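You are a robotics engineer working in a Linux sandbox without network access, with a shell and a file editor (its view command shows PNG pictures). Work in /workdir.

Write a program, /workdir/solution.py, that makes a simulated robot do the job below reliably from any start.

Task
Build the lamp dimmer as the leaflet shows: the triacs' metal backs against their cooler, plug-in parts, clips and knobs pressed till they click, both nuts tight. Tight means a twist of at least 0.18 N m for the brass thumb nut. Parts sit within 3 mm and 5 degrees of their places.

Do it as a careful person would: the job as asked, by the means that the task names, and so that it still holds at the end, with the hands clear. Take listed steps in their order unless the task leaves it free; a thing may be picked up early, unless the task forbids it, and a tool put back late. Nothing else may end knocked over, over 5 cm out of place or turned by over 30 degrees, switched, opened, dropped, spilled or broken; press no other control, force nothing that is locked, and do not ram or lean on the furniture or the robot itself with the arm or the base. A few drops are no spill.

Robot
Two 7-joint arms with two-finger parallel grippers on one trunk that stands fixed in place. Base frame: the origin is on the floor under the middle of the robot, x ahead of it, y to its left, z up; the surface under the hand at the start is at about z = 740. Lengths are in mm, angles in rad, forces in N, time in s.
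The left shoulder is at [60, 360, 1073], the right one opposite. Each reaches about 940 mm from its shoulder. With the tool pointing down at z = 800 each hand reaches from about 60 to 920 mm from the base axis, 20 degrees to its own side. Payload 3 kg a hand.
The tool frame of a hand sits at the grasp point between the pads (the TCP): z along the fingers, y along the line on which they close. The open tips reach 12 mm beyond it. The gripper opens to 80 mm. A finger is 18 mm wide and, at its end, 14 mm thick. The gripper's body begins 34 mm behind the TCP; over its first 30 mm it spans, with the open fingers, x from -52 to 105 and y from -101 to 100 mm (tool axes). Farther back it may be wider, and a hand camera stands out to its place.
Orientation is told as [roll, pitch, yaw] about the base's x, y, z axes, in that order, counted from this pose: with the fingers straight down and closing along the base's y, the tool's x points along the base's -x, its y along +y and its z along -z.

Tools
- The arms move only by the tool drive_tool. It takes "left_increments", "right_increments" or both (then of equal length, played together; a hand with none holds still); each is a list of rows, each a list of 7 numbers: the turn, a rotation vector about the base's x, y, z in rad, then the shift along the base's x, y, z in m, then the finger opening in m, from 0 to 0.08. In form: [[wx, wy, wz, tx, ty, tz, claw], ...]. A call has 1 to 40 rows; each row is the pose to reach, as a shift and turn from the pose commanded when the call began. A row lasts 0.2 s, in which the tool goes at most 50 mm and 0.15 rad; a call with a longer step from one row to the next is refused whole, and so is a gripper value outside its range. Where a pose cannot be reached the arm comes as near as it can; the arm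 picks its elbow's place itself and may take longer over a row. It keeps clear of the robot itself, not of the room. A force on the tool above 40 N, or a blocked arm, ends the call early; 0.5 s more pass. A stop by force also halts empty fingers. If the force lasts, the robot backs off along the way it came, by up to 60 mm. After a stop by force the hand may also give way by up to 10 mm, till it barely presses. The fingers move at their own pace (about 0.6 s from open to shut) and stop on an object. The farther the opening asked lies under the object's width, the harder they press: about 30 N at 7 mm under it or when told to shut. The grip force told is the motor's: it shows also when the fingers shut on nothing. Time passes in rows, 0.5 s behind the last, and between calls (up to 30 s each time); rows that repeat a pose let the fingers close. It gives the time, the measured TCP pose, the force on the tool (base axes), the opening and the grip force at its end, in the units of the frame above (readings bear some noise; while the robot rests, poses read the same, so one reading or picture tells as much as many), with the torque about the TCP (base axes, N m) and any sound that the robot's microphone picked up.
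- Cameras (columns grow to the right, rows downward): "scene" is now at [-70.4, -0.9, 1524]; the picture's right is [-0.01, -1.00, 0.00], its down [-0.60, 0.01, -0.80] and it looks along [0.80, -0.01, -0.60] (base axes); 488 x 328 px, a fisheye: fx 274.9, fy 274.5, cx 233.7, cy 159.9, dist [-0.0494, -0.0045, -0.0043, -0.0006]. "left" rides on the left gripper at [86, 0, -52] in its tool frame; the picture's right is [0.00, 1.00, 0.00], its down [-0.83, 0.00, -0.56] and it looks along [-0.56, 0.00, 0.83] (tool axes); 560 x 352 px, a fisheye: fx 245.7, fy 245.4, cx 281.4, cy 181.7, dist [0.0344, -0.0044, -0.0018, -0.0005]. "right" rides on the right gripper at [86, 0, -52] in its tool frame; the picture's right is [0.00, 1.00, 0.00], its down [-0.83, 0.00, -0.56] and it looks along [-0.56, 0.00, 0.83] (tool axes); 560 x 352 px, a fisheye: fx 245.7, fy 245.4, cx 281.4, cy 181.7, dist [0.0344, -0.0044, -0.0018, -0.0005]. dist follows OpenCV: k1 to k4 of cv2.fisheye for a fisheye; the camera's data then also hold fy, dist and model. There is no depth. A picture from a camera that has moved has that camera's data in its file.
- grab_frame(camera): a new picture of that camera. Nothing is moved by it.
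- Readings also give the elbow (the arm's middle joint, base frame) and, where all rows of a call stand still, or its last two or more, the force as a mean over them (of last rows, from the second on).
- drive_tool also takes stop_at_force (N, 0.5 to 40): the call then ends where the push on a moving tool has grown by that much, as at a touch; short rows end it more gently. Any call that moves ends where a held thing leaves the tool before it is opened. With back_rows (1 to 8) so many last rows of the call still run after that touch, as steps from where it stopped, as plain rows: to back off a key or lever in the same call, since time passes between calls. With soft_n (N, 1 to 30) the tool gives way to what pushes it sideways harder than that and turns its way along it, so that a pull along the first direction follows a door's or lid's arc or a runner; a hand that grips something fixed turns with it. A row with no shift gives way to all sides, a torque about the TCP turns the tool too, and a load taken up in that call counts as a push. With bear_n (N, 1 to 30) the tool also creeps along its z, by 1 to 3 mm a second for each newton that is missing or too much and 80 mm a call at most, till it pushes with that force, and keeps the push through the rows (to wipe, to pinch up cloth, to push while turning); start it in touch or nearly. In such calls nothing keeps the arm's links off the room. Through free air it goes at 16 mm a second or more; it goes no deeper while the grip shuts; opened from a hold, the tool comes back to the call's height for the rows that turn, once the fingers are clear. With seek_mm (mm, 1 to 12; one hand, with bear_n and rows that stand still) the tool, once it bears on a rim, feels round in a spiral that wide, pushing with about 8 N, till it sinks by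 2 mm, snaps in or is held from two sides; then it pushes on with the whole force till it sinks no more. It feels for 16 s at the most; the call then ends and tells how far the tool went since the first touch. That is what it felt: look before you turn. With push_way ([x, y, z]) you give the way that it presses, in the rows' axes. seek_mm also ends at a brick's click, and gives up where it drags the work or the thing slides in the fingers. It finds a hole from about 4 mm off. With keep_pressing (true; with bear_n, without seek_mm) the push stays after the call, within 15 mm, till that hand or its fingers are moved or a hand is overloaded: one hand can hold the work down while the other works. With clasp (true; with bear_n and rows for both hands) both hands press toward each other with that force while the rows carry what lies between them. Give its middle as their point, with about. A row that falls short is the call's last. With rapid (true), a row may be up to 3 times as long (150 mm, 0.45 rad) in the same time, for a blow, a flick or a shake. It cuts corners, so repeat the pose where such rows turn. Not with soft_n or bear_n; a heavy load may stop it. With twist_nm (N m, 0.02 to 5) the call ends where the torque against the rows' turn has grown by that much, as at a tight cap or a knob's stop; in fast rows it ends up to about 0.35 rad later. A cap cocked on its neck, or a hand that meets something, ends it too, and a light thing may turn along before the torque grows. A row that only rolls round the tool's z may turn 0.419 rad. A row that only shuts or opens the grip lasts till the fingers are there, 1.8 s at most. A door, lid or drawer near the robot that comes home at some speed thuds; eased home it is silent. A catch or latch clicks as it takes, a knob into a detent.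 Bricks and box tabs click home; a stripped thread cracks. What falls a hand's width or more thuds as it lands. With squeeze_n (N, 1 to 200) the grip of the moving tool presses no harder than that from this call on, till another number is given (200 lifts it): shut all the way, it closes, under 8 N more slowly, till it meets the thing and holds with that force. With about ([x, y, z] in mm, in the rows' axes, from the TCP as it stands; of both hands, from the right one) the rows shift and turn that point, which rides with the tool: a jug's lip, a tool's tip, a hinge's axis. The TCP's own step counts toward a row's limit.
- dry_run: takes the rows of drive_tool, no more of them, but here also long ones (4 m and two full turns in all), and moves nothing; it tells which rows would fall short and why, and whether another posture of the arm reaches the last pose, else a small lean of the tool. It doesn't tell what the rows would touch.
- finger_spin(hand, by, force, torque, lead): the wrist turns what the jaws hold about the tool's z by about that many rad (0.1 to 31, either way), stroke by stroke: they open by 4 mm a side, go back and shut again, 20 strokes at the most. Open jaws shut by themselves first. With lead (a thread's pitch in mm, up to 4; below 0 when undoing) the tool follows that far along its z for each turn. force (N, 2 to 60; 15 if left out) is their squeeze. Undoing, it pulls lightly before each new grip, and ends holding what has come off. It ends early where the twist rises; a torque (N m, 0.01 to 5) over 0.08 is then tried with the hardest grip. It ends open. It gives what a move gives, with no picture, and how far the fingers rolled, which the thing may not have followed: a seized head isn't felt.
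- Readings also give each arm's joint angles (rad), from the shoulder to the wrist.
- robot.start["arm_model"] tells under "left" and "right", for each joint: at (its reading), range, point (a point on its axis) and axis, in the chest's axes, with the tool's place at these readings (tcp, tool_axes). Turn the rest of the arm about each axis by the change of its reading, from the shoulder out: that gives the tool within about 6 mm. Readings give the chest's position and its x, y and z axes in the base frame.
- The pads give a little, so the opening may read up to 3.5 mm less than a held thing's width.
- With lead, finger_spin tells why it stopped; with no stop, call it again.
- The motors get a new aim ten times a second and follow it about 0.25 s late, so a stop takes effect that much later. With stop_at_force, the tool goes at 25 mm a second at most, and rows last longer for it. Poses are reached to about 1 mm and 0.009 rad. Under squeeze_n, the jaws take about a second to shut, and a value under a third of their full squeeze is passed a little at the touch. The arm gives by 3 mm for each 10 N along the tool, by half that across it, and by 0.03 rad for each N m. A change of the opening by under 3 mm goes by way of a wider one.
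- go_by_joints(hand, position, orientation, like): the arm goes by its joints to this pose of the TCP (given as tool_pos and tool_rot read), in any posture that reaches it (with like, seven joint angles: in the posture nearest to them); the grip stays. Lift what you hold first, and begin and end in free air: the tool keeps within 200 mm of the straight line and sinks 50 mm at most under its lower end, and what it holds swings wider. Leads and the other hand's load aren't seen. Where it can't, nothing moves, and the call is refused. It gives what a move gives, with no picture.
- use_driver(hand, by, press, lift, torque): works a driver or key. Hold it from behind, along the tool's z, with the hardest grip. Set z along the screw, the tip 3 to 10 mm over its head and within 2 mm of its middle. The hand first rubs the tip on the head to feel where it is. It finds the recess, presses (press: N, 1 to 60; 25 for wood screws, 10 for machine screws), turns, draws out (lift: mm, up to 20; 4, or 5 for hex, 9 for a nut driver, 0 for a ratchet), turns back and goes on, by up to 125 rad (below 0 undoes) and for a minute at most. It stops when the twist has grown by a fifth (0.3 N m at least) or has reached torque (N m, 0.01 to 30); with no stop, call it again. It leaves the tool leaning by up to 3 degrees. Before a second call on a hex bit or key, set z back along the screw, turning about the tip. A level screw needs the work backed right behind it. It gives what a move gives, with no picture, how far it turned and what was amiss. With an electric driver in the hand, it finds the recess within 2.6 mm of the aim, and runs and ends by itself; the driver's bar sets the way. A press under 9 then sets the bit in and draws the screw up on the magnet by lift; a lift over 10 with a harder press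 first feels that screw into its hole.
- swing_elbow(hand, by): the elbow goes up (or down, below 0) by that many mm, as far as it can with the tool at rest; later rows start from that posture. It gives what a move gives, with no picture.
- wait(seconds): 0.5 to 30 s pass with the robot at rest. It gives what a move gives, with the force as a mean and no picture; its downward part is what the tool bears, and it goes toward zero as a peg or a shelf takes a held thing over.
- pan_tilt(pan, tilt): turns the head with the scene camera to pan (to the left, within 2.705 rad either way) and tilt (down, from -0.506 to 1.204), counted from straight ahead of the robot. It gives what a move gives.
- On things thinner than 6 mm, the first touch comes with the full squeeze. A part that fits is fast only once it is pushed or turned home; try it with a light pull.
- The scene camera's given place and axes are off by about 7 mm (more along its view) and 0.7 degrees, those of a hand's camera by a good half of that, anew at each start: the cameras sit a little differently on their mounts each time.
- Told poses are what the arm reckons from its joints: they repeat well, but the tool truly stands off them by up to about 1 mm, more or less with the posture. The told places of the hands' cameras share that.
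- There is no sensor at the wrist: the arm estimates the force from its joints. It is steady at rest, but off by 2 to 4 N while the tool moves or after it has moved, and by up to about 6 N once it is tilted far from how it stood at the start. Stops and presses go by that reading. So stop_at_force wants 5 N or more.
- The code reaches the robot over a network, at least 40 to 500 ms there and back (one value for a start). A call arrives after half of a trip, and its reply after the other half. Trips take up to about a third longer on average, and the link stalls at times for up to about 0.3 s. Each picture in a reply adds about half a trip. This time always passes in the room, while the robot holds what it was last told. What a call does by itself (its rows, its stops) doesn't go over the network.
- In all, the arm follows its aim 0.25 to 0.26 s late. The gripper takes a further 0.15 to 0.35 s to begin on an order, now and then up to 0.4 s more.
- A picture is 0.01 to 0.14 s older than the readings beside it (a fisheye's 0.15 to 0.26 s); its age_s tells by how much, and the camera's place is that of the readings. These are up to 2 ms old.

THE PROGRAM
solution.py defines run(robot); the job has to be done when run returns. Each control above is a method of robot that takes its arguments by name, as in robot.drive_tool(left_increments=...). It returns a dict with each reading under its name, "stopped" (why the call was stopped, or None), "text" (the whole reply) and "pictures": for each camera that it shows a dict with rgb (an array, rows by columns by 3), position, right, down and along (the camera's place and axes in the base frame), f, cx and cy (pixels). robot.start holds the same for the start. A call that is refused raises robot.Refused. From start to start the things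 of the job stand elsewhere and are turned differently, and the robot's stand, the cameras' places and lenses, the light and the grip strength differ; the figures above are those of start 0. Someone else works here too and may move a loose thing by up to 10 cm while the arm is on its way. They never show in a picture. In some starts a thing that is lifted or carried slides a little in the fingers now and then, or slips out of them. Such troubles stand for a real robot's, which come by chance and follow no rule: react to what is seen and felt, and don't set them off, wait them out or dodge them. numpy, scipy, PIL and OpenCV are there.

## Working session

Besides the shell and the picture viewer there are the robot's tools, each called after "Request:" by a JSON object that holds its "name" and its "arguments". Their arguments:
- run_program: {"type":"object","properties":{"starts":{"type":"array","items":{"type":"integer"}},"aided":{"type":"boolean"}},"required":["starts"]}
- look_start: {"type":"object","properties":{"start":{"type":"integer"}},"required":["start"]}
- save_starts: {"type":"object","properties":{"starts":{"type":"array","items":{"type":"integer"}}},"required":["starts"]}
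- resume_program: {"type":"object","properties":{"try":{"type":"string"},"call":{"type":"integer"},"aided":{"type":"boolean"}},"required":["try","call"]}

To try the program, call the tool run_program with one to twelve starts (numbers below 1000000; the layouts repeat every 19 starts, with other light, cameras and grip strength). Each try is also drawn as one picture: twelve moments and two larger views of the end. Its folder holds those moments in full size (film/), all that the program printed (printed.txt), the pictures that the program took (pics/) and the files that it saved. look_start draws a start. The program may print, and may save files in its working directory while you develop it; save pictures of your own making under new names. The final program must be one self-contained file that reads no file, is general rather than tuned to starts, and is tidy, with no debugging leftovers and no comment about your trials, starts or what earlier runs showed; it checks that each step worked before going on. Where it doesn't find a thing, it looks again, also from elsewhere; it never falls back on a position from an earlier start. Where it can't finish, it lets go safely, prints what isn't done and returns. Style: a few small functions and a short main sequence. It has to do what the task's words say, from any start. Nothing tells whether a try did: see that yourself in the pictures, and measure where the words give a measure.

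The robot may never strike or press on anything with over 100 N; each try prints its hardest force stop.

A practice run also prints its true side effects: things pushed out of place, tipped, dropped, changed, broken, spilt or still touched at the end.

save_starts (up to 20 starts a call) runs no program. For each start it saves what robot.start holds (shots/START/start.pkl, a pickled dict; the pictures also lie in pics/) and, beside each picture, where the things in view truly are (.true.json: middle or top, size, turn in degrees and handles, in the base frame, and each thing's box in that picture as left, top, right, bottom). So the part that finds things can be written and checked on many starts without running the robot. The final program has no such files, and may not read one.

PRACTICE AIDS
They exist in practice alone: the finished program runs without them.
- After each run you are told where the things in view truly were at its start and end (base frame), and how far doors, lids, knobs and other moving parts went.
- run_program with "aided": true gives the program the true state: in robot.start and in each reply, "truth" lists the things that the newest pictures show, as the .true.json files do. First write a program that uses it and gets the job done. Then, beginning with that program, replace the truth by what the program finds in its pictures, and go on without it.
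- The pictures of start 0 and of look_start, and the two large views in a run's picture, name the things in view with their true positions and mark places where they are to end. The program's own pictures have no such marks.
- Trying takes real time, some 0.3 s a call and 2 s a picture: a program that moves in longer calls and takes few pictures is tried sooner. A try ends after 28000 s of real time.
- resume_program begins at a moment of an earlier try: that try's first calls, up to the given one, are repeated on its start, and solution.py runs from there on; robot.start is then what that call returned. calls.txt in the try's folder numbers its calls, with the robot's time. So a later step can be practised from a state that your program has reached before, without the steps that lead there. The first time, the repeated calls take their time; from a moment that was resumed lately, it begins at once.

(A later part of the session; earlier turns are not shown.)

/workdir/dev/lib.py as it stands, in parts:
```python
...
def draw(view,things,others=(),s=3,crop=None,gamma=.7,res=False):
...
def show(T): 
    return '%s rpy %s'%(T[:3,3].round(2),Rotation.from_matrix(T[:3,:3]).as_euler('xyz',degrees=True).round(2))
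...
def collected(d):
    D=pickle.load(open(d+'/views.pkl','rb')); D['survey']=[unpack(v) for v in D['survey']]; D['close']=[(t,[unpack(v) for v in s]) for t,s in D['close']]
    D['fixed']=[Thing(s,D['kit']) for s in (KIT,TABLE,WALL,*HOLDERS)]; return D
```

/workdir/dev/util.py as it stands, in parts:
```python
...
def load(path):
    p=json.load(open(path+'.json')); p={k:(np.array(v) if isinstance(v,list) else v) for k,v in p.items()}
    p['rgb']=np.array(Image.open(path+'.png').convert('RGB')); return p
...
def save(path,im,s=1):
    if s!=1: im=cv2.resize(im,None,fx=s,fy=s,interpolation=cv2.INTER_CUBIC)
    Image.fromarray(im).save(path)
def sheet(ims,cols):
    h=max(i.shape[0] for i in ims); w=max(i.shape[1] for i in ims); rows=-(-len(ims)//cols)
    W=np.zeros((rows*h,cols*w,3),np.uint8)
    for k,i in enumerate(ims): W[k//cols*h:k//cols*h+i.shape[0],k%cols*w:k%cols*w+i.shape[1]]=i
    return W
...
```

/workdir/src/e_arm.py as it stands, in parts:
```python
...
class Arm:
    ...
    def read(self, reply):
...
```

```bash
cd /workdir; cat src/f_cell.py; cat dev/lib.py dev/record.py dev/build.py dev/collect.py
```

```text
# ---------------------------------------------------------------- the work place

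class Cell:
    """The two arms and all that is known to stand on the bench."""

    def __init__(self, robot):
        self.robot, self.arms = robot, [Arm(robot, 'left'), Arm(robot, 'right')]
        self.kit, self.fixed, self.parts, self.leaflet = np.eye(4), [], [], []

    def set_kit(self, T):
        self.kit, self.fixed = T, [Thing(shape, T) for shape in (KIT, TABLE, WALL, *HOLDERS)]

    def things(self, *left_out):
        return [t for t in self.fixed + self.leaflet + self.parts if t not in left_out]

    def other(self, arm):
        return self.arms[1 - self.arms.index(arm)]

    def obstacles(self, arm, *left_out):
        return self.things(arm.held, *left_out) + self.other(arm).body()

    def look(self, arm):
        return arm.look(arm.body()[:1] + self.other(arm).body())

    def home(self, arm):
        return shift(430, 350 * arm.sign, 1030) @ DOWN

    def park(self, arm):
        if apart(arm.T, self.home(arm))[0] > 10:
            self.travel(arm, self.home(arm))

    def travel(self, arm, T, q=None):
        """Takes the hand through free air to a pose, by a way that is clear."""
        if q is None:
            q, cost = (a[0] for a in arm.solve(T[None]))
            if np.isinf(cost):
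                raise Trouble(f'a pose is out of reach of the {arm.side} arm')
        things = self.obstacles(arm)
        ends = arm.room(np.array([arm.q, q]), things, 18)
        for route in self.routes(arm, T, q):
            stops = [arm.q, *route, q]
            path = np.vstack([np.linspace(a, b, int(np.abs(b - a) @ [40, 40, 25, 30, 12, 12, 6]) + 2) for a, b in zip(stops, stops[1:])])
            if arm.room(path, things, 18).min() >= ends.min() - 1.5:
                for stop in route:
                    arm.swing(arm.frames(stop[None])[0][0], stop)
                return arm.swing(T, q)
        raise Trouble(f'no clear way for the {arm.side} arm')

    def routes(self, arm, T, q):
        """Lists of stops on the way, from the straight way to wide detours."""
        yield []
        for lift, back in ((70, 0), (140, 40), (60, 120), (220, 100)):
            inward = [unit(arm.pivots[0, :2] - P[:2, 3]) * back for P in (arm.T, T)]
            raised = np.array([shift(*way, lift) @ P for way, P in zip(inward, (arm.T, T))])
            (first, last), cost = arm.solve(raised, np.array([arm.q, q]))
            home = arm.solve(self.home(arm)[None])[0][0]
            yield from ([first], [last], [first, last], [first, home, last])

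    def viewpoint(self, arm, target, seen=(), left_out=(), near=125):
        """A pose from which the camera sees the target points well, and otherwise than the earlier views."""
        centre = target.mean(0)
        tools = VIEW_TURNS.copy()
        sight = (tools @ arm.mount)[:, :3, :3] @ VIEW_SPOTS[:, :, None]
        distance = VIEW_RANGES * near
        tools[:, :3, 3] = centre - sight[..., 0] * distance[:, None] - tools[:, :3, :3] @ arm.mount[:3, 3]
        cost = 2.5 * np.log(VIEW_RANGES) + apart(tools, arm.T)[1] / 150 + 2 * (1 - VIEW_SPOTS[:, 2]) + (1 + tools[:, 2, 2])
        for view in seen:
            cost += 4 * np.clip((sight[..., 0] @ unit(centre - view.eye)) ** 2 - .35, 0, 1)
        eyes = np.repeat((tools @ arm.mount)[:, :3, 3], len(target), 0)
        rays = np.tile(target, (len(tools), 1)) - eyes
        hidden = cast(self.obstacles(arm, *left_out), eyes, unit(rays))[0] < norm(rays) - 2
        cost += 5 * hidden.reshape(len(tools), -1).mean(1)
        things = self.obstacles(arm)
        for chunk in np.array_split(np.argsort(cost), len(cost) // 60):
            chunk = chunk[gaps(hand(round(arm.opening)), tools[chunk], things, 20) >= 20]
            if len(chunk):
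                q, strain = arm.solve(tools[chunk])
                total = np.where(arm.room(q, things, 20) >= 18, cost[chunk] + strain, np.inf)
                if np.isfinite(total.min()):
                    return tools[chunk[total.argmin()]], q[total.argmin()]
        raise Trouble('no place to look from')

    def look_at(self, arm, target, seen=(), left_out=(), near=125):
        self.travel(arm, *self.viewpoint(arm, target, seen, left_out, near))
        return self.look(arm)


VIEW_TURNS, VIEW_SPOTS, VIEW_RANGES = (np.array(column) for column in zip(*[
    (turn('z', yaw) @ turn('y', pitch) @ DOWN, unit(np.array([across, down, 1])), far)
    for yaw in range(0, 360, 30) for pitch in (-35, -15, 5, 25) for across in (-.5, 0, .5) for down in (-.35, .05)
    for far in (1, 1.25, 1.55, 1.9, 2.3)]))


# ---------------------------------------------------------------- first look round

def ground_map(views, T, xs, ys, value):
    """The mean over the views of a value of the colours, on a grid in the plane z = 0 of a frame."""
    points = apply(T, np.stack([*np.meshgrid(xs, ys, indexing='ij'), np.zeros((len(xs), len(ys)))], -1))
    total, count = 0, 1e-3
    for view in views:
        pixels = view.project(points)
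        total, count = total + value(view.colours(pixels)) * view.shows(pixels), count + view.shows(pixels)
    return total / count


def blueness(rgb):
    return np.clip(np.log((np.abs(rgb[..., 2]) + 8) / (np.abs(rgb[..., 0]) + 8)), -.3, .7)


def find_kit(views):
    """Roughly where the mat lies: its rim is where pale turns into the table's blue."""
    xs, ys = np.arange(150., 1200, 4), np.arange(-750., 750, 4)
    blue = cv2.GaussianBlur(ground_map(views, shift(z=748), xs, ys, blueness).astype(np.float32), None, 1.5)
    grid = np.stack(np.meshgrid(np.arange(-420., 421, 4), np.arange(-420., 421, 4), indexing='ij'), -1)
    best = []
    for yaw in range(-114, -65, 3):
        outside = (np.abs(grid @ turn('z', yaw)[:2, :2]) - [380, 150]).max(-1)
        answer = cv2.filter2D(blue, -1, (np.sign(outside) * (np.abs(outside) < 26)).astype(np.float32), borderType=cv2.BORDER_CONSTANT)
        i, j = np.unravel_index(answer.argmax(), answer.shape)
        best.append((answer.max(), xs[i], ys[j], yaw))
    _, x, y, yaw = max(best)
    return shift(x, y, 748) @ turn('z', yaw)


def balance(cell, arm, views):
    """Scales the camera's colours so that the mat is white."""
    points = apply(cell.kit, np.array([(x, y, 0.) for x in range(-360, 361, 15) for y in range(-135, 136, 15) if abs(x) > 130 or abs(y) > 95]))
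    seen = np.vstack([view.colours(view.project(points)[None])[0][view.shows(view.project(points))] for view in views])
    light = np.argsort(seen.sum(1))[int(.5 * len(seen)):int(.9 * len(seen))]
    arm.white = np.median(seen[light], 0)
    for view in views:
        view.rgb /= arm.white.astype(np.float32)


def centre_on_pads(arm, views):
    """Shifts the camera's mount till the pads fall on what is dark in all its pictures."""
    steps = np.array(list(itertools.product(np.arange(-15, 15.1, 1.5), repeat=3)))
    score = 0
    for view in views:
        pads = Thing(view.hands[0].shape, np.eye(4))
        camera, view.T = view.T, arm.mount
        point, _, normal, contrast = outline(view, pads, [], 80)
        view.T = camera
        pixels = view.pixels(apply(inv(arm.mount), point) - steps[:, None])
        light = View.colours(view, (pixels + 2 * normal)).mean(-1) - View.colours(view, (pixels - 2 * normal)).mean(-1)
        score = score + np.clip(light, -.3, .3) @ np.sign(contrast.mean(1))
    arm.mount = arm.mount @ shift(*steps[score.argmax()])


def calibrate(cell, views):
    """Finds the kit's pose and how the cameras sit, from the edges of the kit and of the fingers."""
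    def placed(step):
        return cell.kit @ nudge(step[:6]), [arm.mount @ nudge(s) for arm, s in zip(cell.arms, step[6:].reshape(2, 6))]

    def sights(step):
        (kit, mounts), rows = placed(step), []
        for view in views:
            camera, kit_things = view.tool @ mounts[cell.arms.index(view.arm)], [Thing(KIT, kit), Thing(TABLE, kit)]
            rows += [(view, camera, kit_things[0], kit_things[1:] + view.hands), (view, camera, view.hands[0], kit_things)]
        return rows

    for spread, reaches in (([10, 10, 1, 1e-6, 1e-6, .03] + ([1.5] * 3 + [.01] * 3) * 2, (12, 9, 6, 4)),
                            ([3, 3, 1, 1e-6, 1e-6, .01] + ([2] * 3 + [.01] * 3) * 2, (3, 3, 2, 2))):
        step, evidence = adjust(sights, spread, reaches)
        kit, (cell.arms[0].mount, cell.arms[1].mount) = placed(step)
        cell.set_kit(kit)
    for view in views:
        view.T = view.tool @ view.arm.mount
    return evidence.mean()


def sweep(cell, arm, shifted=0):
    """Pictures from above of the arm's half of the bench, with the fingers at several openings."""
    cell.park(cell.other(arm))
    views = []
    for x, y, yaw, opening in ((360, -210, 0, 80), (380, -50, 0, 80), (200, -40, 0, 55), (170, -210, 0, 55),
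                               (0, -150, 0, 30), (110, -20, 75, 80)):
        eye = apply(cell.kit, np.array([[-arm.sign * (x + shifted), y + shifted, 225.]]))[0]
        tools = np.array([turn('z', -arm.sign * yaw) @ turn('y', pitch) @ DOWN for pitch in (8, 0, -8, -16, -24)])
        tools[:, :3, 3] = eye - tools[:, :3, :3] @ arm.mount[:3, 3]
        q, cost = arm.solve(tools)
        good = np.flatnonzero(np.isfinite(cost) & (arm.room(q, cell.obstacles(arm)) > 15))
        if len(good):
            if abs(opening - arm.opening) > 1:
                arm.move(opening=opening)
            cell.travel(arm, tools[good[0]], q[good[0]])
            views.append(cell.look(arm))
    return views


def get_bearings(cell):
    """Finds the kit and calibrates the cameras; returns pictures of the whole bench."""
    start = cell.robot.start['pictures']
    first = [View(picture, camera_pose(picture), [], np.ones(3)) for picture in start.values()]
    cell.set_kit(find_kit(first))
    cell.leaflet = [Thing(LEAFLET, cell.kit @ shift(x, 215, -8)) for x in (-400, 0, 400)]
    views = []
    for arm in cell.arms:
        own = sweep(cell, arm)
        balance(cell, arm, own)
        centre_on_pads(arm, own)
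        views += own
    if calibrate(cell, views) < .3:
        raise Trouble('the kit is not where the pictures seemed to show it')
    return views
import sys,os,glob,json,pickle,time
os.chdir('/workdir'); sys.path.insert(0,'/workdir/dev')
import util
from util import save,sheet
from PIL import Image
for _f in sorted(glob.glob('/workdir/src/*.py')): exec(compile(open(_f).read(),_f,'exec'),globals())
np.set_printoptions(precision=2,suppress=True,linewidth=170)
def oldviews(d):
    import ba
    P=ba.loadrun(d); cal=pickle.load(open(d+'/cal.pkl','rb')) if os.path.exists(d+'/cal.pkl') else None
    V=[]
    for p in P:
        q=ba.fix(p,cal[p['cam']]) if cal else p
        v=View(p,pose(q['position'],util.camR(q)),[Thing(hand(round(p["w"]*2)/2),pose(p["tp"],p["tR"]))],(150,150,140)); v.name=p['name']; v.cam=p['cam']; v.tool=pose(p['tp'],p['tR']); v.w=p['w']
        v.told=pose(p['position'],util.camR(p))
        V.append(v)
    return V
def draw(view,things,others=(),s=3,crop=None,gamma=.7,res=False):
    im=(255*np.clip(view.rgb*.6,0,1)**gamma).astype(np.uint8)
    im=cv2.resize(im,None,fx=s,fy=s,interpolation=cv2.INTER_CUBIC)
    for t in things:
        pt,px,n,c=outline(view,t,[o for o in list(things)+list(others) if o is not t]+view.hands,3000)
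        for p in px: cv2.circle(im,tuple(np.round(((p+.5)*s-.5)*16).astype(int)),10,(255,0,255),-1,cv2.LINE_AA,4)
    if crop is not None:
        if isinstance(crop,(int,float)):
            c=view.project(things[0].middle); crop=(c[0]-crop,c[1]-crop,c[0]+crop,c[1]+crop)
        x0,y0,x1,y1=[int(a*s) for a in crop]; im=np.pad(im,((900,900),(900,900),(0,0)))[y0+900:y1+900,x0+900:x1+900]
    return im
def show(T): 
    return '%s rpy %s'%(T[:3,3].round(2),Rotation.from_matrix(T[:3,:3]).as_euler('xyz',degrees=True).round(2))
def fit_dims(build,p,frames,views,others,reaches=(5,4,3,3,2,2,2),spread=2.,spacing=1.5,extra=None):
    """build(**p) -> solids; frames: one pose per view (or one for all); fits all entries of p"""
    p=dict(p); keys=list(p)
    if isinstance(frames,np.ndarray) and frames.ndim==2: frames=[frames]*len(views)
    for r in reaches:
        S=build(**p); sh=[Shape([s],spacing) for s in S]; idx=[i for i,s in enumerate(S) if not s.faint]
        D=[]
        for k in keys:
            S2=build(**{**p,k:p[k]+.05}); d=[]
            for a,b in zip(S,S2):
                A=np.eye(4); A[:3]=np.linalg.lstsq(np.c_[a.corners,np.ones(len(a.corners))],b.corners,rcond=None)[0].T; d.append((A-np.eye(4))/.05)
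            D.append(d)
        D=np.array(D); whole=Shape(S)
        def sights(step):
            A=np.eye(4)+np.tensordot(step,D,1)
            return [(v,v.T,Thing(sh[i],F@A[i]),[Thing(whole,F)]+others+v.hands) for v,F in zip(views,frames) for i in idx]
        st,e=adjust(sights,np.ones(len(keys))*spread,(r,))
        for k,s in zip(keys,st): p[k]+=s
    print({k:round(float(v),2) for k,v in p.items()},'ev %.2f n %d'%(e.mean(),len(e)))
    return p
class _A: pass
def unpack(d):
    v=View(dict(rgb=d['rgb'],f=d['focal'][0],fy=d['focal'][1],cx=d['centre'][0],cy=d['centre'][1],dist=d['bend'][:-1][::-1]),d['T'],[Thing(LINK if isinstance(w,str) else hand(round(w*2)/2),T) for w,T in d['hands']],d['white'])
    v.tool=d['tool']; v.side=d['side']; return v
def collected(d):
    D=pickle.load(open(d+'/views.pkl','rb')); D['survey']=[unpack(v) for v in D['survey']]; D['close']=[(t,[unpack(v) for v in s]) for t,s in D['close']]
    D['fixed']=[Thing(s,D['kit']) for s in (KIT,TABLE,WALL,*HOLDERS)]; return D


class Recorder:
    """development only: keeps every call and reply"""
    def __init__(self, robot):
        self.r, self.start, self.Refused, self.log = robot, robot.start, robot.Refused, []
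    def __getattr__(self, name):
        def call(**kw):
            try:
                reply = getattr(self.r, name)(**kw)
            except self.Refused as e:
                self.log.append((name, kw, str(e))); print('REFUSED', name, e); raise
            self.log.append((name, kw, reply))
            return reply
        return call
    def save(self):
        import pickle
        pickle.dump((dict(self.start), [(n, k, r if isinstance(r, str) else dict(r)) for n, k, r in self.log]), open('record.pkl', 'wb'))
def show(T):
    return '%s %s' % (T[:3, 3].round(1).tolist(), Rotation.from_matrix(T[:3, :3]).as_euler('xyz', degrees=True).round(1).tolist())
def recorded(main):
    def run(robot):
        import time, traceback
        r = Recorder(robot); t = time.process_time()
        try: main(r)
        except Exception: traceback.print_exc(file=__import__('sys').stdout)
        finally: r.save(); print('cpu %.0f s, calls %d' % (time.process_time() - t, len(r.log)))
    return run
import sys,glob,os
os.chdir('/workdir')
s=''.join(open(f).read() for f in sorted(glob.glob('src/*.py')))
if len(sys.argv)>1: s+=open('dev/record.py').read()+''.join(open('dev/'+f+'.py').read() for f in sys.argv[1:])
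open('solution.py','w').write(s); compile(s,'solution.py','exec'); print(len(s.splitlines()),'lines')
def collect(robot):
    import pickle
    cell = Cell(robot)
    views = get_bearings(cell)
    print('kit', show(cell.kit), [show(a.mount) for a in cell.arms], [a.white for a in cell.arms])
    truth = {}
    for rep in [robot.start] + [r for _, _, r in robot.log if not isinstance(r, str)]:
        for t in rep.get('truth') or []: truth[t['name'], tuple(np.round(np.array(t['centre']) / 4))] = t
    truth = list(truth.values()); print(len(truth))
    for t in truth:
        if max(t['size']) > 100: cell.parts.append(Thing(Shape([box(0, 0, *t['size'][:2], -50, t['size'][2] / 2 + 8, 'glass')], 4), shift(*t['centre']) @ turn('z', t['yaw'])))
    close = []
    order = sorted(truth, key=lambda t: t['centre'][1])
    for t in order:
        if 'triac' in t['name'] and t is not [u for u in order if 'power' in u['name']][0] and 'cooler' not in t['name']: continue
        arm = cell.arms[int(t['centre'][1] < cell.kit[1, 3] - 20)]
        target = np.array(t['centre']) + np.array([[0, 0, 5.], [8, 8, 5], [-8, 8, 5], [8, -8, 5], [-8, -8, 5]]); seen = []
        try:
            cell.park(cell.other(arm))
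            for k in range(3 if max(t['size']) < 100 and 'knob' not in t['name'] else 2):
                seen.append(cell.look_at(arm, target, seen, near=125 if max(t['size']) < 100 else 170))
        except Trouble as e: print(t['name'], e)
        close.append((t, seen))
    def pack(v): return dict(rgb=np.round(v.rgb * v.arm.white).astype(np.uint8), T=v.T, tool=v.tool, side=v.arm.side, white=v.arm.white, hands=[(('link' if h.shape is LINK else h.shape.solids[0].corners[:, 1].min() * 2), h.T) for h in v.hands], focal=v.focal, centre=v.centre, bend=v.bend)
    pickle.dump(dict(kit=cell.kit, truth=truth, survey=[pack(v) for v in views], close=[(t, [pack(v) for v in s]) for t, s in close]), open('views.pkl', 'wb'))
run = recorded(collect)
```

```bash
cd /workdir; ls runs shots/0 runs/010_start3; cat > /tmp/a.py <<'E'
exec(open('/workdir/dev/lib.py').read())
D=collected('runs/010_start3')
for t in D['truth']: print(t)
print(show(D['kit']))
ims=[draw(v,[],s=1) for v in D['survey']]
save('/tmp/s.png',sheet(ims,3))
E
python3 /tmp/a.py; sed -n 1,60p dev/util.py
```

```text
runs:
002_start18
003_start18
004_start0
005_start18
006_start18
007_start11
008_start14
009_start2
010_start0
010_start12
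010_start16
010_start20
010_start3
010_start32
010_start7
010_start9

runs/010_start3:
calls.txt
film
film.png
pics
printed.txt
record.pkl
solution.py
views.pkl

shots/0:
pics
start.pkl
{'name': 'dimmer board', 'centre': [653.0, -254.0, 795.0], 'size': [190.0, 120.0, 75.0], 'yaw': 36.0, 'tilt': 0, 'foot_top_z': [758.0, 833.0]}
{'name': 'triac cooler', 'centre': [501.0, -240.0, 771.0], 'size': [92.0, 24.0, 43.0], 'yaw': -90.0, 'tilt': 0, 'foot_top_z': [750.0, 793.0]}
{'name': 'dimmer cover', 'centre': [644.0, 398.0, 794.0], 'size': [206.0, 136.0, 93.0], 'yaw': 119.0, 'tilt': 0, 'foot_top_z': [748.0, 841.0]}
{'name': 'power triac', 'centre': [440.0, -95.0, 766.0], 'size': [16.0, 5.0, 33.0], 'yaw': -90.0, 'tilt': 0, 'foot_top_z': [750.0, 783.0]}
{'name': 'power triac', 'centre': [440.0, -140.0, 766.0], 'size': [16.0, 5.0, 33.0], 'yaw': -90.0, 'tilt': 0, 'foot_top_z': [750.0, 783.0]}
{'name': 'spring clip', 'centre': [518.0, -70.0, 761.0], 'size': [14.0, 14.0, 26.0], 'yaw': 111.0, 'tilt': 0, 'foot_top_z': [748.0, 773.0]}
{'name': 'spring clip', 'centre': [520.0, -142.0, 761.0], 'size': [14.0, 14.0, 26.0], 'yaw': -81.0, 'tilt': 0, 'foot_top_z': [748.0, 773.0]}
{'name': 'ring choke', 'centre': [459.0, 150.0, 755.0], 'size': [15.0, 28.0, 37.0], 'yaw': -4.0, 'tilt': 93, 'foot_top_z': [746.0, 764.0]}
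{'name': 'ring choke', 'centre': [405.0, 43.0, 754.0], 'size': [15.0, 28.0, 37.0], 'yaw': -5.0, 'tilt': 90, 'foot_top_z': [746.0, 761.0]}
{'name': 'mains capacitor', 'centre': [431.0, 363.0, 757.0], 'size': [26.0, 10.0, 27.0], 'yaw': 172.0, 'tilt': 109, 'foot_top_z': [748.0, 766.0]}
{'name': 'mains capacitor', 'centre': [371.0, 109.0, 745.0], 'size': [26.0, 10.0, 27.0], 'yaw': 179.0, 'tilt': 90, 'foot_top_z': [740.0, 750.0]}
{'name': 'plug-in fuse', 'centre': [422.0, 156.0, 753.0], 'size': [24.0, 10.0, 26.0], 'yaw': 170.0, 'tilt': 90, 'foot_top_z': [748.0, 758.0]}
{'name': 'brass thumb nut', 'centre': [393.0, -263.0, 749.0], 'size': [26.0, 26.0, 15.0], 'yaw': -42.0, 'tilt': 9, 'foot_top_z': [738.0, 759.0]}
{'name': 'brass thumb nut', 'centre': [463.0, -325.0, 749.0], 'size': [26.0, 26.0, 15.0], 'yaw': 158.0, 'tilt': 10, 'foot_top_z': [738.0, 759.0]}
{'name': 'dimmer knob', 'centre': [612.0, 217.0, 756.0], 'size': [23.0, 23.0, 17.0], 'yaw': -150.0, 'tilt': 0, 'foot_top_z': [748.0, 765.0]}
{'name': 'dimmer knob', 'centre': [503.0, 285.0, 756.0], 'size': [23.0, 23.0, 17.0], 'yaw': -90.0, 'tilt': 0, 'foot_top_z': [748.0, 765.0]}
{'name': 'dimmer base', 'centre': [555.0, 65.0, 792.0], 'size': [212.0, 142.0, 89.0], 'yaw': -90.0, 'tilt': 0, 'foot_top_z': [748.0, 837.0]}
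[554.81  64.97 747.28] rpy [  0.     0.   -90.01]
import json, numpy as np, cv2, pickle
from PIL import Image
def load(path):
    p=json.load(open(path+'.json')); p={k:(np.array(v) if isinstance(v,list) else v) for k,v in p.items()}
    p['rgb']=np.array(Image.open(path+'.png').convert('RGB')); return p
def camR(p):
    R=np.array([p['right'],p['down'],p['along']],float).T
    u,_,vt=np.linalg.svd(R); return u@vt
def project(p,X):
    c=(np.asarray(X,float)-p['position'])@camR(p)
    r=np.hypot(c[...,0],c[...,1]); th=np.arctan2(r,c[...,2]); k=p['dist']; t2=th*th
    d=th*(1+t2*(k[0]+t2*(k[1]+t2*(k[2]+t2*k[3]))))/np.maximum(r,1e-9)
    return np.stack([p['cx']+p['f']*d*c[...,0],p['cy']+p['fy']*d*c[...,1]],-1)
def ray(p,uv):
    uv=np.asarray(uv,float); a=(uv[...,0]-p['cx'])/p['f']; b=(uv[...,1]-p['cy'])/p['fy']
    d=np.hypot(a,b); th=d.copy(); k=p['dist']
    for _ in range(8):
        t2=th*th; th=d/(1+t2*(k[0]+t2*(k[1]+t2*(k[2]+t2*k[3]))))
    s=np.sin(th)/np.maximum(d,1e-9)
    return np.stack([a*s,b*s,np.cos(th)],-1)@camR(p).T
def onz(p,uv,z):
    r=ray(p,uv); return p['position']+r*((z-p['position'][2])/r[...,2:3])
def tri(obs):
    A=np.zeros((3,3)); b=np.zeros(3)
    for p,uv in obs:
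        r=ray(p,uv); M=np.eye(3)-np.outer(r,r); A+=M; b+=M@p['position']
    X=np.linalg.solve(A,b); return X,[np.round(project(p,X)-uv,1) for p,uv in obs]
def plane_view(p,o,ex,ey,w,h,res):
    u,v=np.meshgrid(np.arange(int(w/res))*res,np.arange(int(h/res))*res)
    X=np.asarray(o,float)+u[...,None]*np.asarray(ex,float)+v[...,None]*np.asarray(ey,float)
    m=project(p,X).astype(np.float32)
    return cv2.remap(p['rgb'],m[...,0],m[...,1],cv2.INTER_CUBIC)
def save(path,im,s=1):
    if s!=1: im=cv2.resize(im,None,fx=s,fy=s,interpolation=cv2.INTER_CUBIC)
    Image.fromarray(im).save(path)
def sheet(ims,cols):
    h=max(i.shape[0] for i in ims); w=max(i.shape[1] for i in ims); rows=-(-len(ims)//cols)
    W=np.zeros((rows*h,cols*w,3),np.uint8)
    for k,i in enumerate(ims): W[k//cols*h:k//cols*h+i.shape[0],k%cols*w:k%cols*w+i.shape[1]]=i
    return W
def gridded(p,o,ex,ey,x0,x1,y0,y1,res,step=10,gamma=.7):
    o=np.asarray(o,float); ex=np.asarray(ex,float); ey=np.asarray(ey,float)
    im=plane_view(p,o+ex*x0+ey*y0,ex,ey,x1-x0,y1-y0,res); im=(255*(im/255)**gamma).astype(np.uint8)
    for u in range(int(np.ceil(x0/step))*step,int(x1),step):
        cv2.putText(im,str(u),(int((u-x0)/res)-6,11),0,.36,(255,255,0))
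        for v in range(int(np.ceil(y0/step))*step,int(y1),step):
            cv2.drawMarker(im,(int(round((u-x0)/res)),int(round((v-y0)/res))),(255,0,0),cv2.MARKER_CROSS,5)
    for v in range(int(np.ceil(y0/step))*step,int(y1),step): cv2.putText(im,str(v),(0,int((v-y0)/res)+4),0,.36,(255,255,0))
    return im
```

View /workdir/start0/pics/000_scene.png

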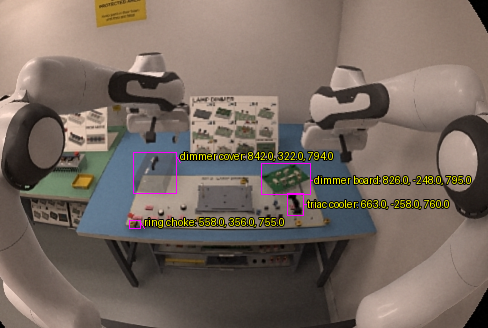

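View /tmp/s.png

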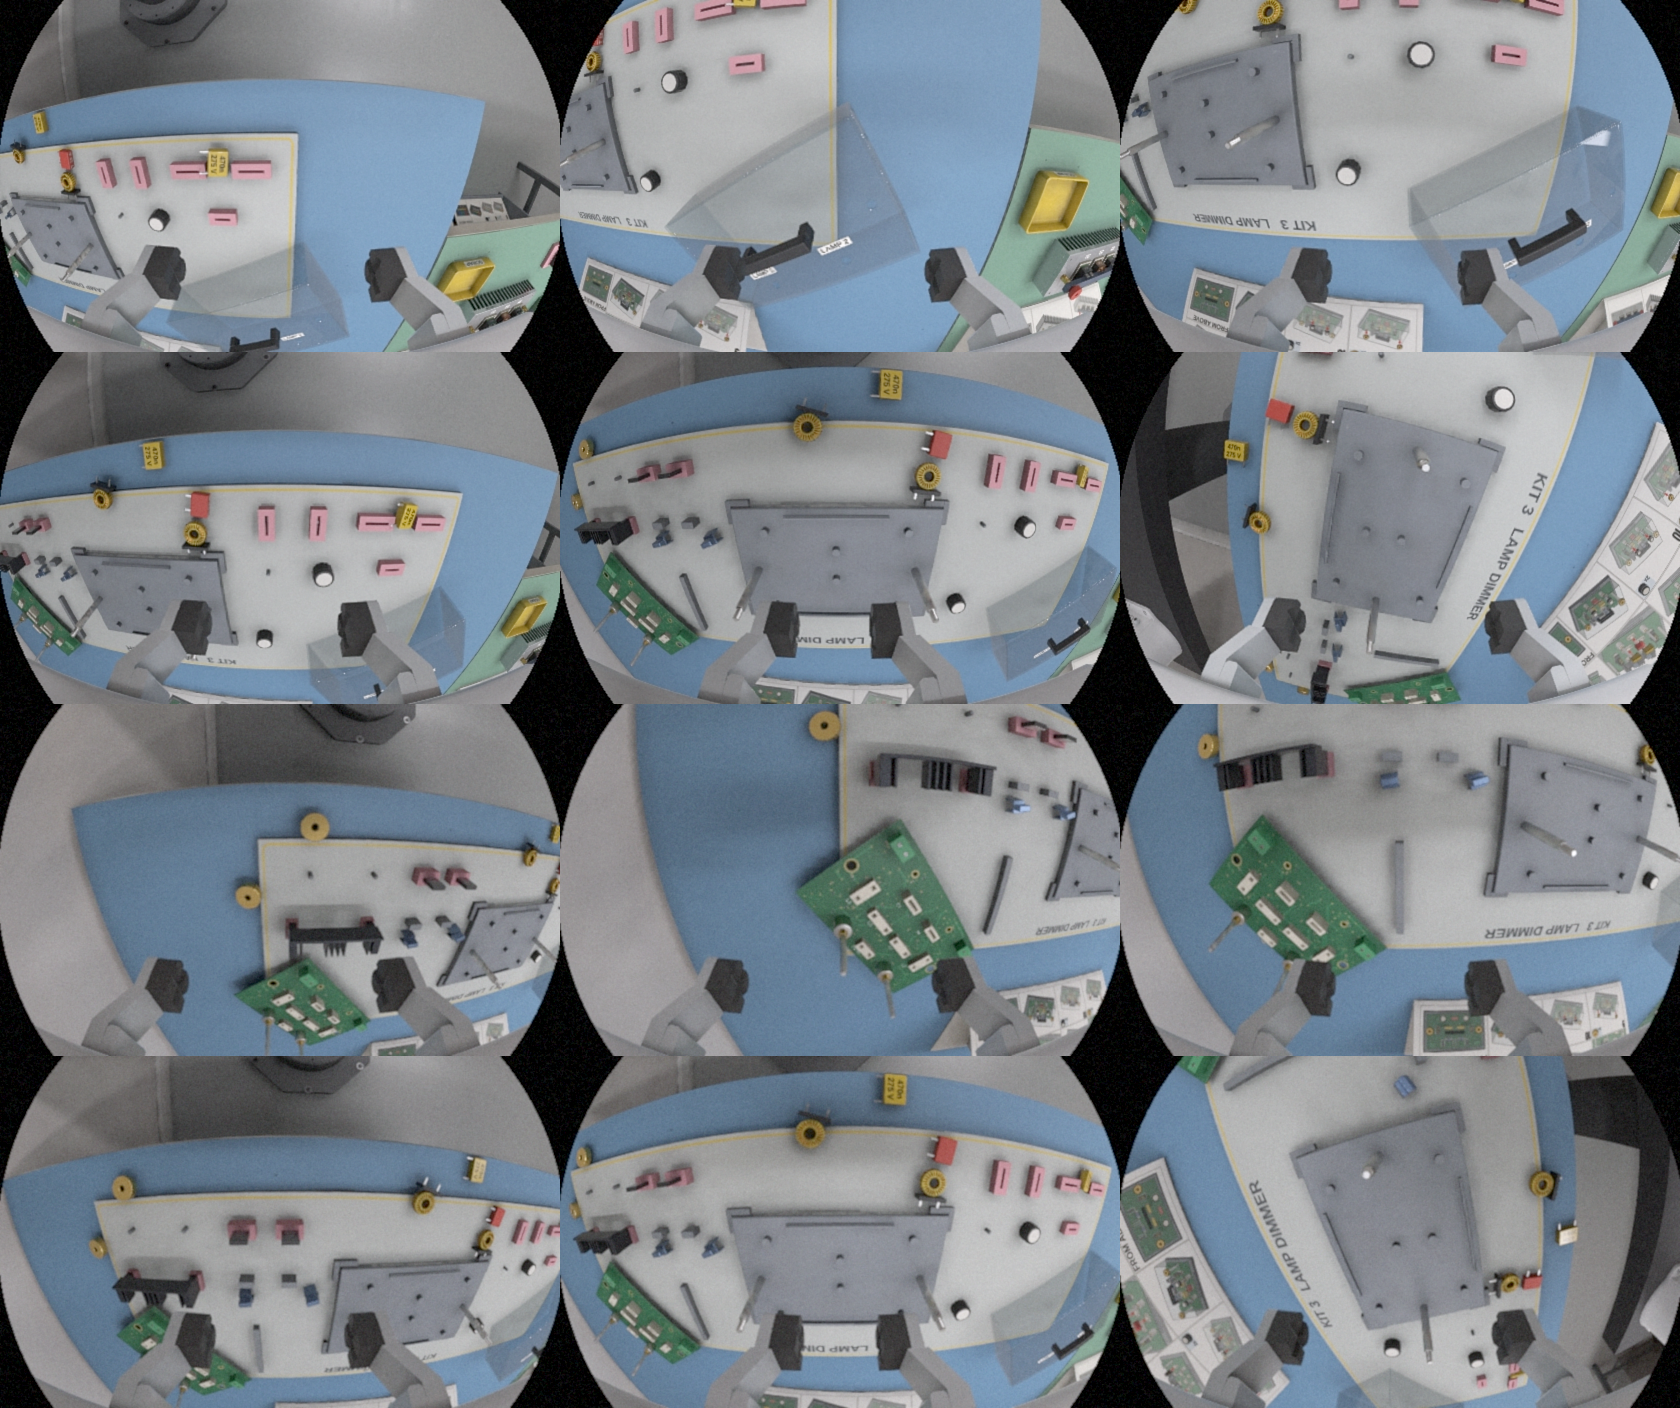

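```bash
cd /workdir; python3 - <<'E'
import json,glob,collections
for s in range(19):
    T={}
    for f in glob.glob(f'shots/{s}/pics/*.true.json'):
        for t in json.load(open(f))['things']: T[t['name'],tuple(round(c) for c in t['centre'])]=t
    b=[t for t in T.values() if 'base' in t['name']][0]['centre']
    o=[]
    for t in sorted(T.values(),key=lambda t:t['name']):
        if any(k in t['name'] for k in('board','cover','cooler','power')):
            c=t['centre']; o.append('%s(%d,%d,%d|%d,%d)'%(t['name'].split()[-1][:5],b[1]-c[1],c[0]-b[0],c[2]-748,t['yaw'],t['tilt']))
    print(s,b[:2],len(T),' '.join(o))
E
```

```text
Traceback (most recent call last):
  File "<stdin>", line 6, in <module>
IndexError: list index out of range
```

```bash
cd /workdir; ls shots/0/pics; head -c 1200 shots/0/pics/*scene.true.json; python3 - <<'E'
import json,glob,collections
for s in range(19):
    T={}
    for f in glob.glob(f'shots/{s}/pics/*.true.json'):
        for t in json.load(open(f))['things']: T[t['name'],tuple(round(c) for c in t['centre'])]=t
    o=[]
    for t in sorted(T.values(),key=lambda t:t['name']):
        if any(k in t['name'] for k in('board','cover','cooler','power','base')):
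            c=t['centre']; o.append('%s(%d,%d,%d|%d,%d)'%(t['name'].split()[-1][:5],c[0],c[1],c[2]-748,t['yaw'],t['tilt']))
    print(s,len(T),' '.join(o))
E
```

```text
000_left.json
000_left.png
000_left.true.json
000_right.json
000_right.png
000_right.true.json
000_scene.json
000_scene.png
000_scene.true.json
{"time_s": 0.0, "things": [{"name": "dimmer board", "centre": [826.0, -248.0, 795.0], "size": [190.0, 120.0, 75.0], "yaw": -62.0, "tilt": 0, "foot_top_z": [758.0, 833.0], "box": [261, 163, 310, 194]}, {"name": "triac cooler", "centre": [663.0, -258.0, 760.0], "size": [92.0, 24.0, 43.0], "yaw": 5.0, "tilt": 90, "foot_top_z": [748.0, 772.0], "box": [287, 193, 303, 215]}, {"name": "dimmer cover", "centre": [842.0, 322.0, 794.0], "size": [206.0, 136.0, 93.0], "yaw": 176.0, "tilt": 0, "foot_top_z": [748.0, 841.0], "box": [133, 152, 176, 193]}, {"name": "power triac", "centre": [590.0, -145.0, 766.0], "size": [16.0, 5.0, 33.0], "yaw": -90.0, "tilt": 0, "foot_top_z": [750.0, 783.0]}, {"name": "power triac", "centre": [590.0, -190.0, 766.0], "size": [16.0, 5.0, 33.0], "yaw": -90.0, "tilt": 0, "foot_top_z": [750.0, 783.0]}, {"name": "spring clip", "centre": [625.0, -113.0, 761.0], "size": [14.0, 14.0, 26.0], "yaw": 64.0, "tilt": 0, "foot_top_z": [748.0, 773.0]}, {"name": "spring clip", "centre": [672.0, -184.0, 761.0], "size": [14.0, 14.0, 26.0], "yaw": -136.0, "tilt": 0, "foot_top_z": [748.0, 773.0]}, {"name": "ring choke", "centre": [810.0, -66.0, 755.0], "size": [15.0, 28.0, 37.0], "yaw"0 16 board(826,-248,47|-62,0) cover(842,322,46|176,0) triac(590,-145,18|-90,0) triac(590,-190,18|-90,0) coole(663,-258,12|5,90)
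1 16 board(836,-297,46|177,10) cover(808,251,46|-172,0) triac(590,-195,18|-90,0) triac(590,-240,18|-90,0) coole(664,-406,12|44,90)
2 16 board(789,-361,45|-92,17) cover(703,279,46|-91,0) triac(540,-195,18|-90,0) triac(540,-240,18|-90,0) coole(621,-327,14|-122,65)
3 16 board(653,-254,47|36,0) cover(644,398,46|119,0) triac(440,-95,18|-90,0) triac(440,-140,18|-90,0) coole(501,-240,23|-90,0)
4 16 board(714,-243,43|177,5) cover(696,309,46|-169,0) triac(490,-145,18|-90,0) triac(490,-190,18|-90,0) coole(535,-254,12|-112,90)
5 16 board(721,-177,47|122,0) cover(719,412,45|-167,3) triac(490,-95,18|-90,0) triac(490,-140,18|-90,0) coole(535,-229,12|-77,90)
6 16 board(775,-195,47|-90,0) cover(783,269,46|-1,0) triac(590,-95,18|-90,0) triac(590,-140,18|-90,0) coole(668,-306,12|46,90)
7 16 board(863,-246,43|-9,8) cover(818,328,46|179,0) triac(590,-95,18|-90,0) triac(590,-140,18|-90,0) coole(679,-199,12|108,90)
8 16 board(763,-99,41|87,12) cover(667,429,46|137,0) triac(490,-95,18|-90,0) triac(490,-140,18|-90,0) coole(565,-264,19|-70,87)
9 16 board(765,-329,44|-169,10) cover(717,351,46|109,0) triac(540,-145,18|-90,0) triac(540,-190,18|-90,0) coole(573,-262,12|-113,90)
10 16 board(773,-234,47|-58,0) cover(717,325,46|-90,0) triac(540,-95,18|-90,0) triac(540,-140,18|-90,0) coole(601,-309,16|-75,90)
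11 16 board(660,-283,47|-91,0) cover(647,374,44|-54,3) triac(440,-145,18|-90,0) triac(440,-190,18|-90,0) coole(506,-270,19|-94,89)
12 16 board(761,-344,43|102,8) cover(780,270,46|100,0) triac(590,-145,18|-90,0) triac(590,-190,18|-90,0) coole(651,-290,23|-90,0)
13 16 board(796,-362,44|-77,13) cover(717,225,46|-90,0) triac(540,-195,18|-90,0) triac(540,-240,18|-90,0) coole(568,-294,22|4,1)
14 16 board(689,-177,47|-37,0) cover(719,390,45|-72,3) triac(490,-95,18|-90,0) triac(490,-140,18|-90,0) coole(551,-240,23|-90,0)
15 16 board(846,-261,47|104,0) cover(882,315,45|97,4) triac(640,-145,18|-90,0) triac(640,-190,18|-90,0) coole(699,-289,23|80,0)
16 16 board(706,-326,47|76,0) cover(675,282,46|-73,0) triac(490,-195,18|-90,0) triac(490,-240,18|-90,0) coole(531,-401,12|-82,90)
17 16 board(678,-257,47|-121,0) cover(744,392,45|-12,3) triac(490,-95,18|-90,0) triac(490,-140,18|-90,0) coole(498,-235,12|-126,90)
18 16 board(632,-249,47|67,0) cover(617,325,46|-90,0) triac(440,-95,18|-90,0) triac(440,-140,18|-90,0) coole(501,-240,23|-90,0)
```

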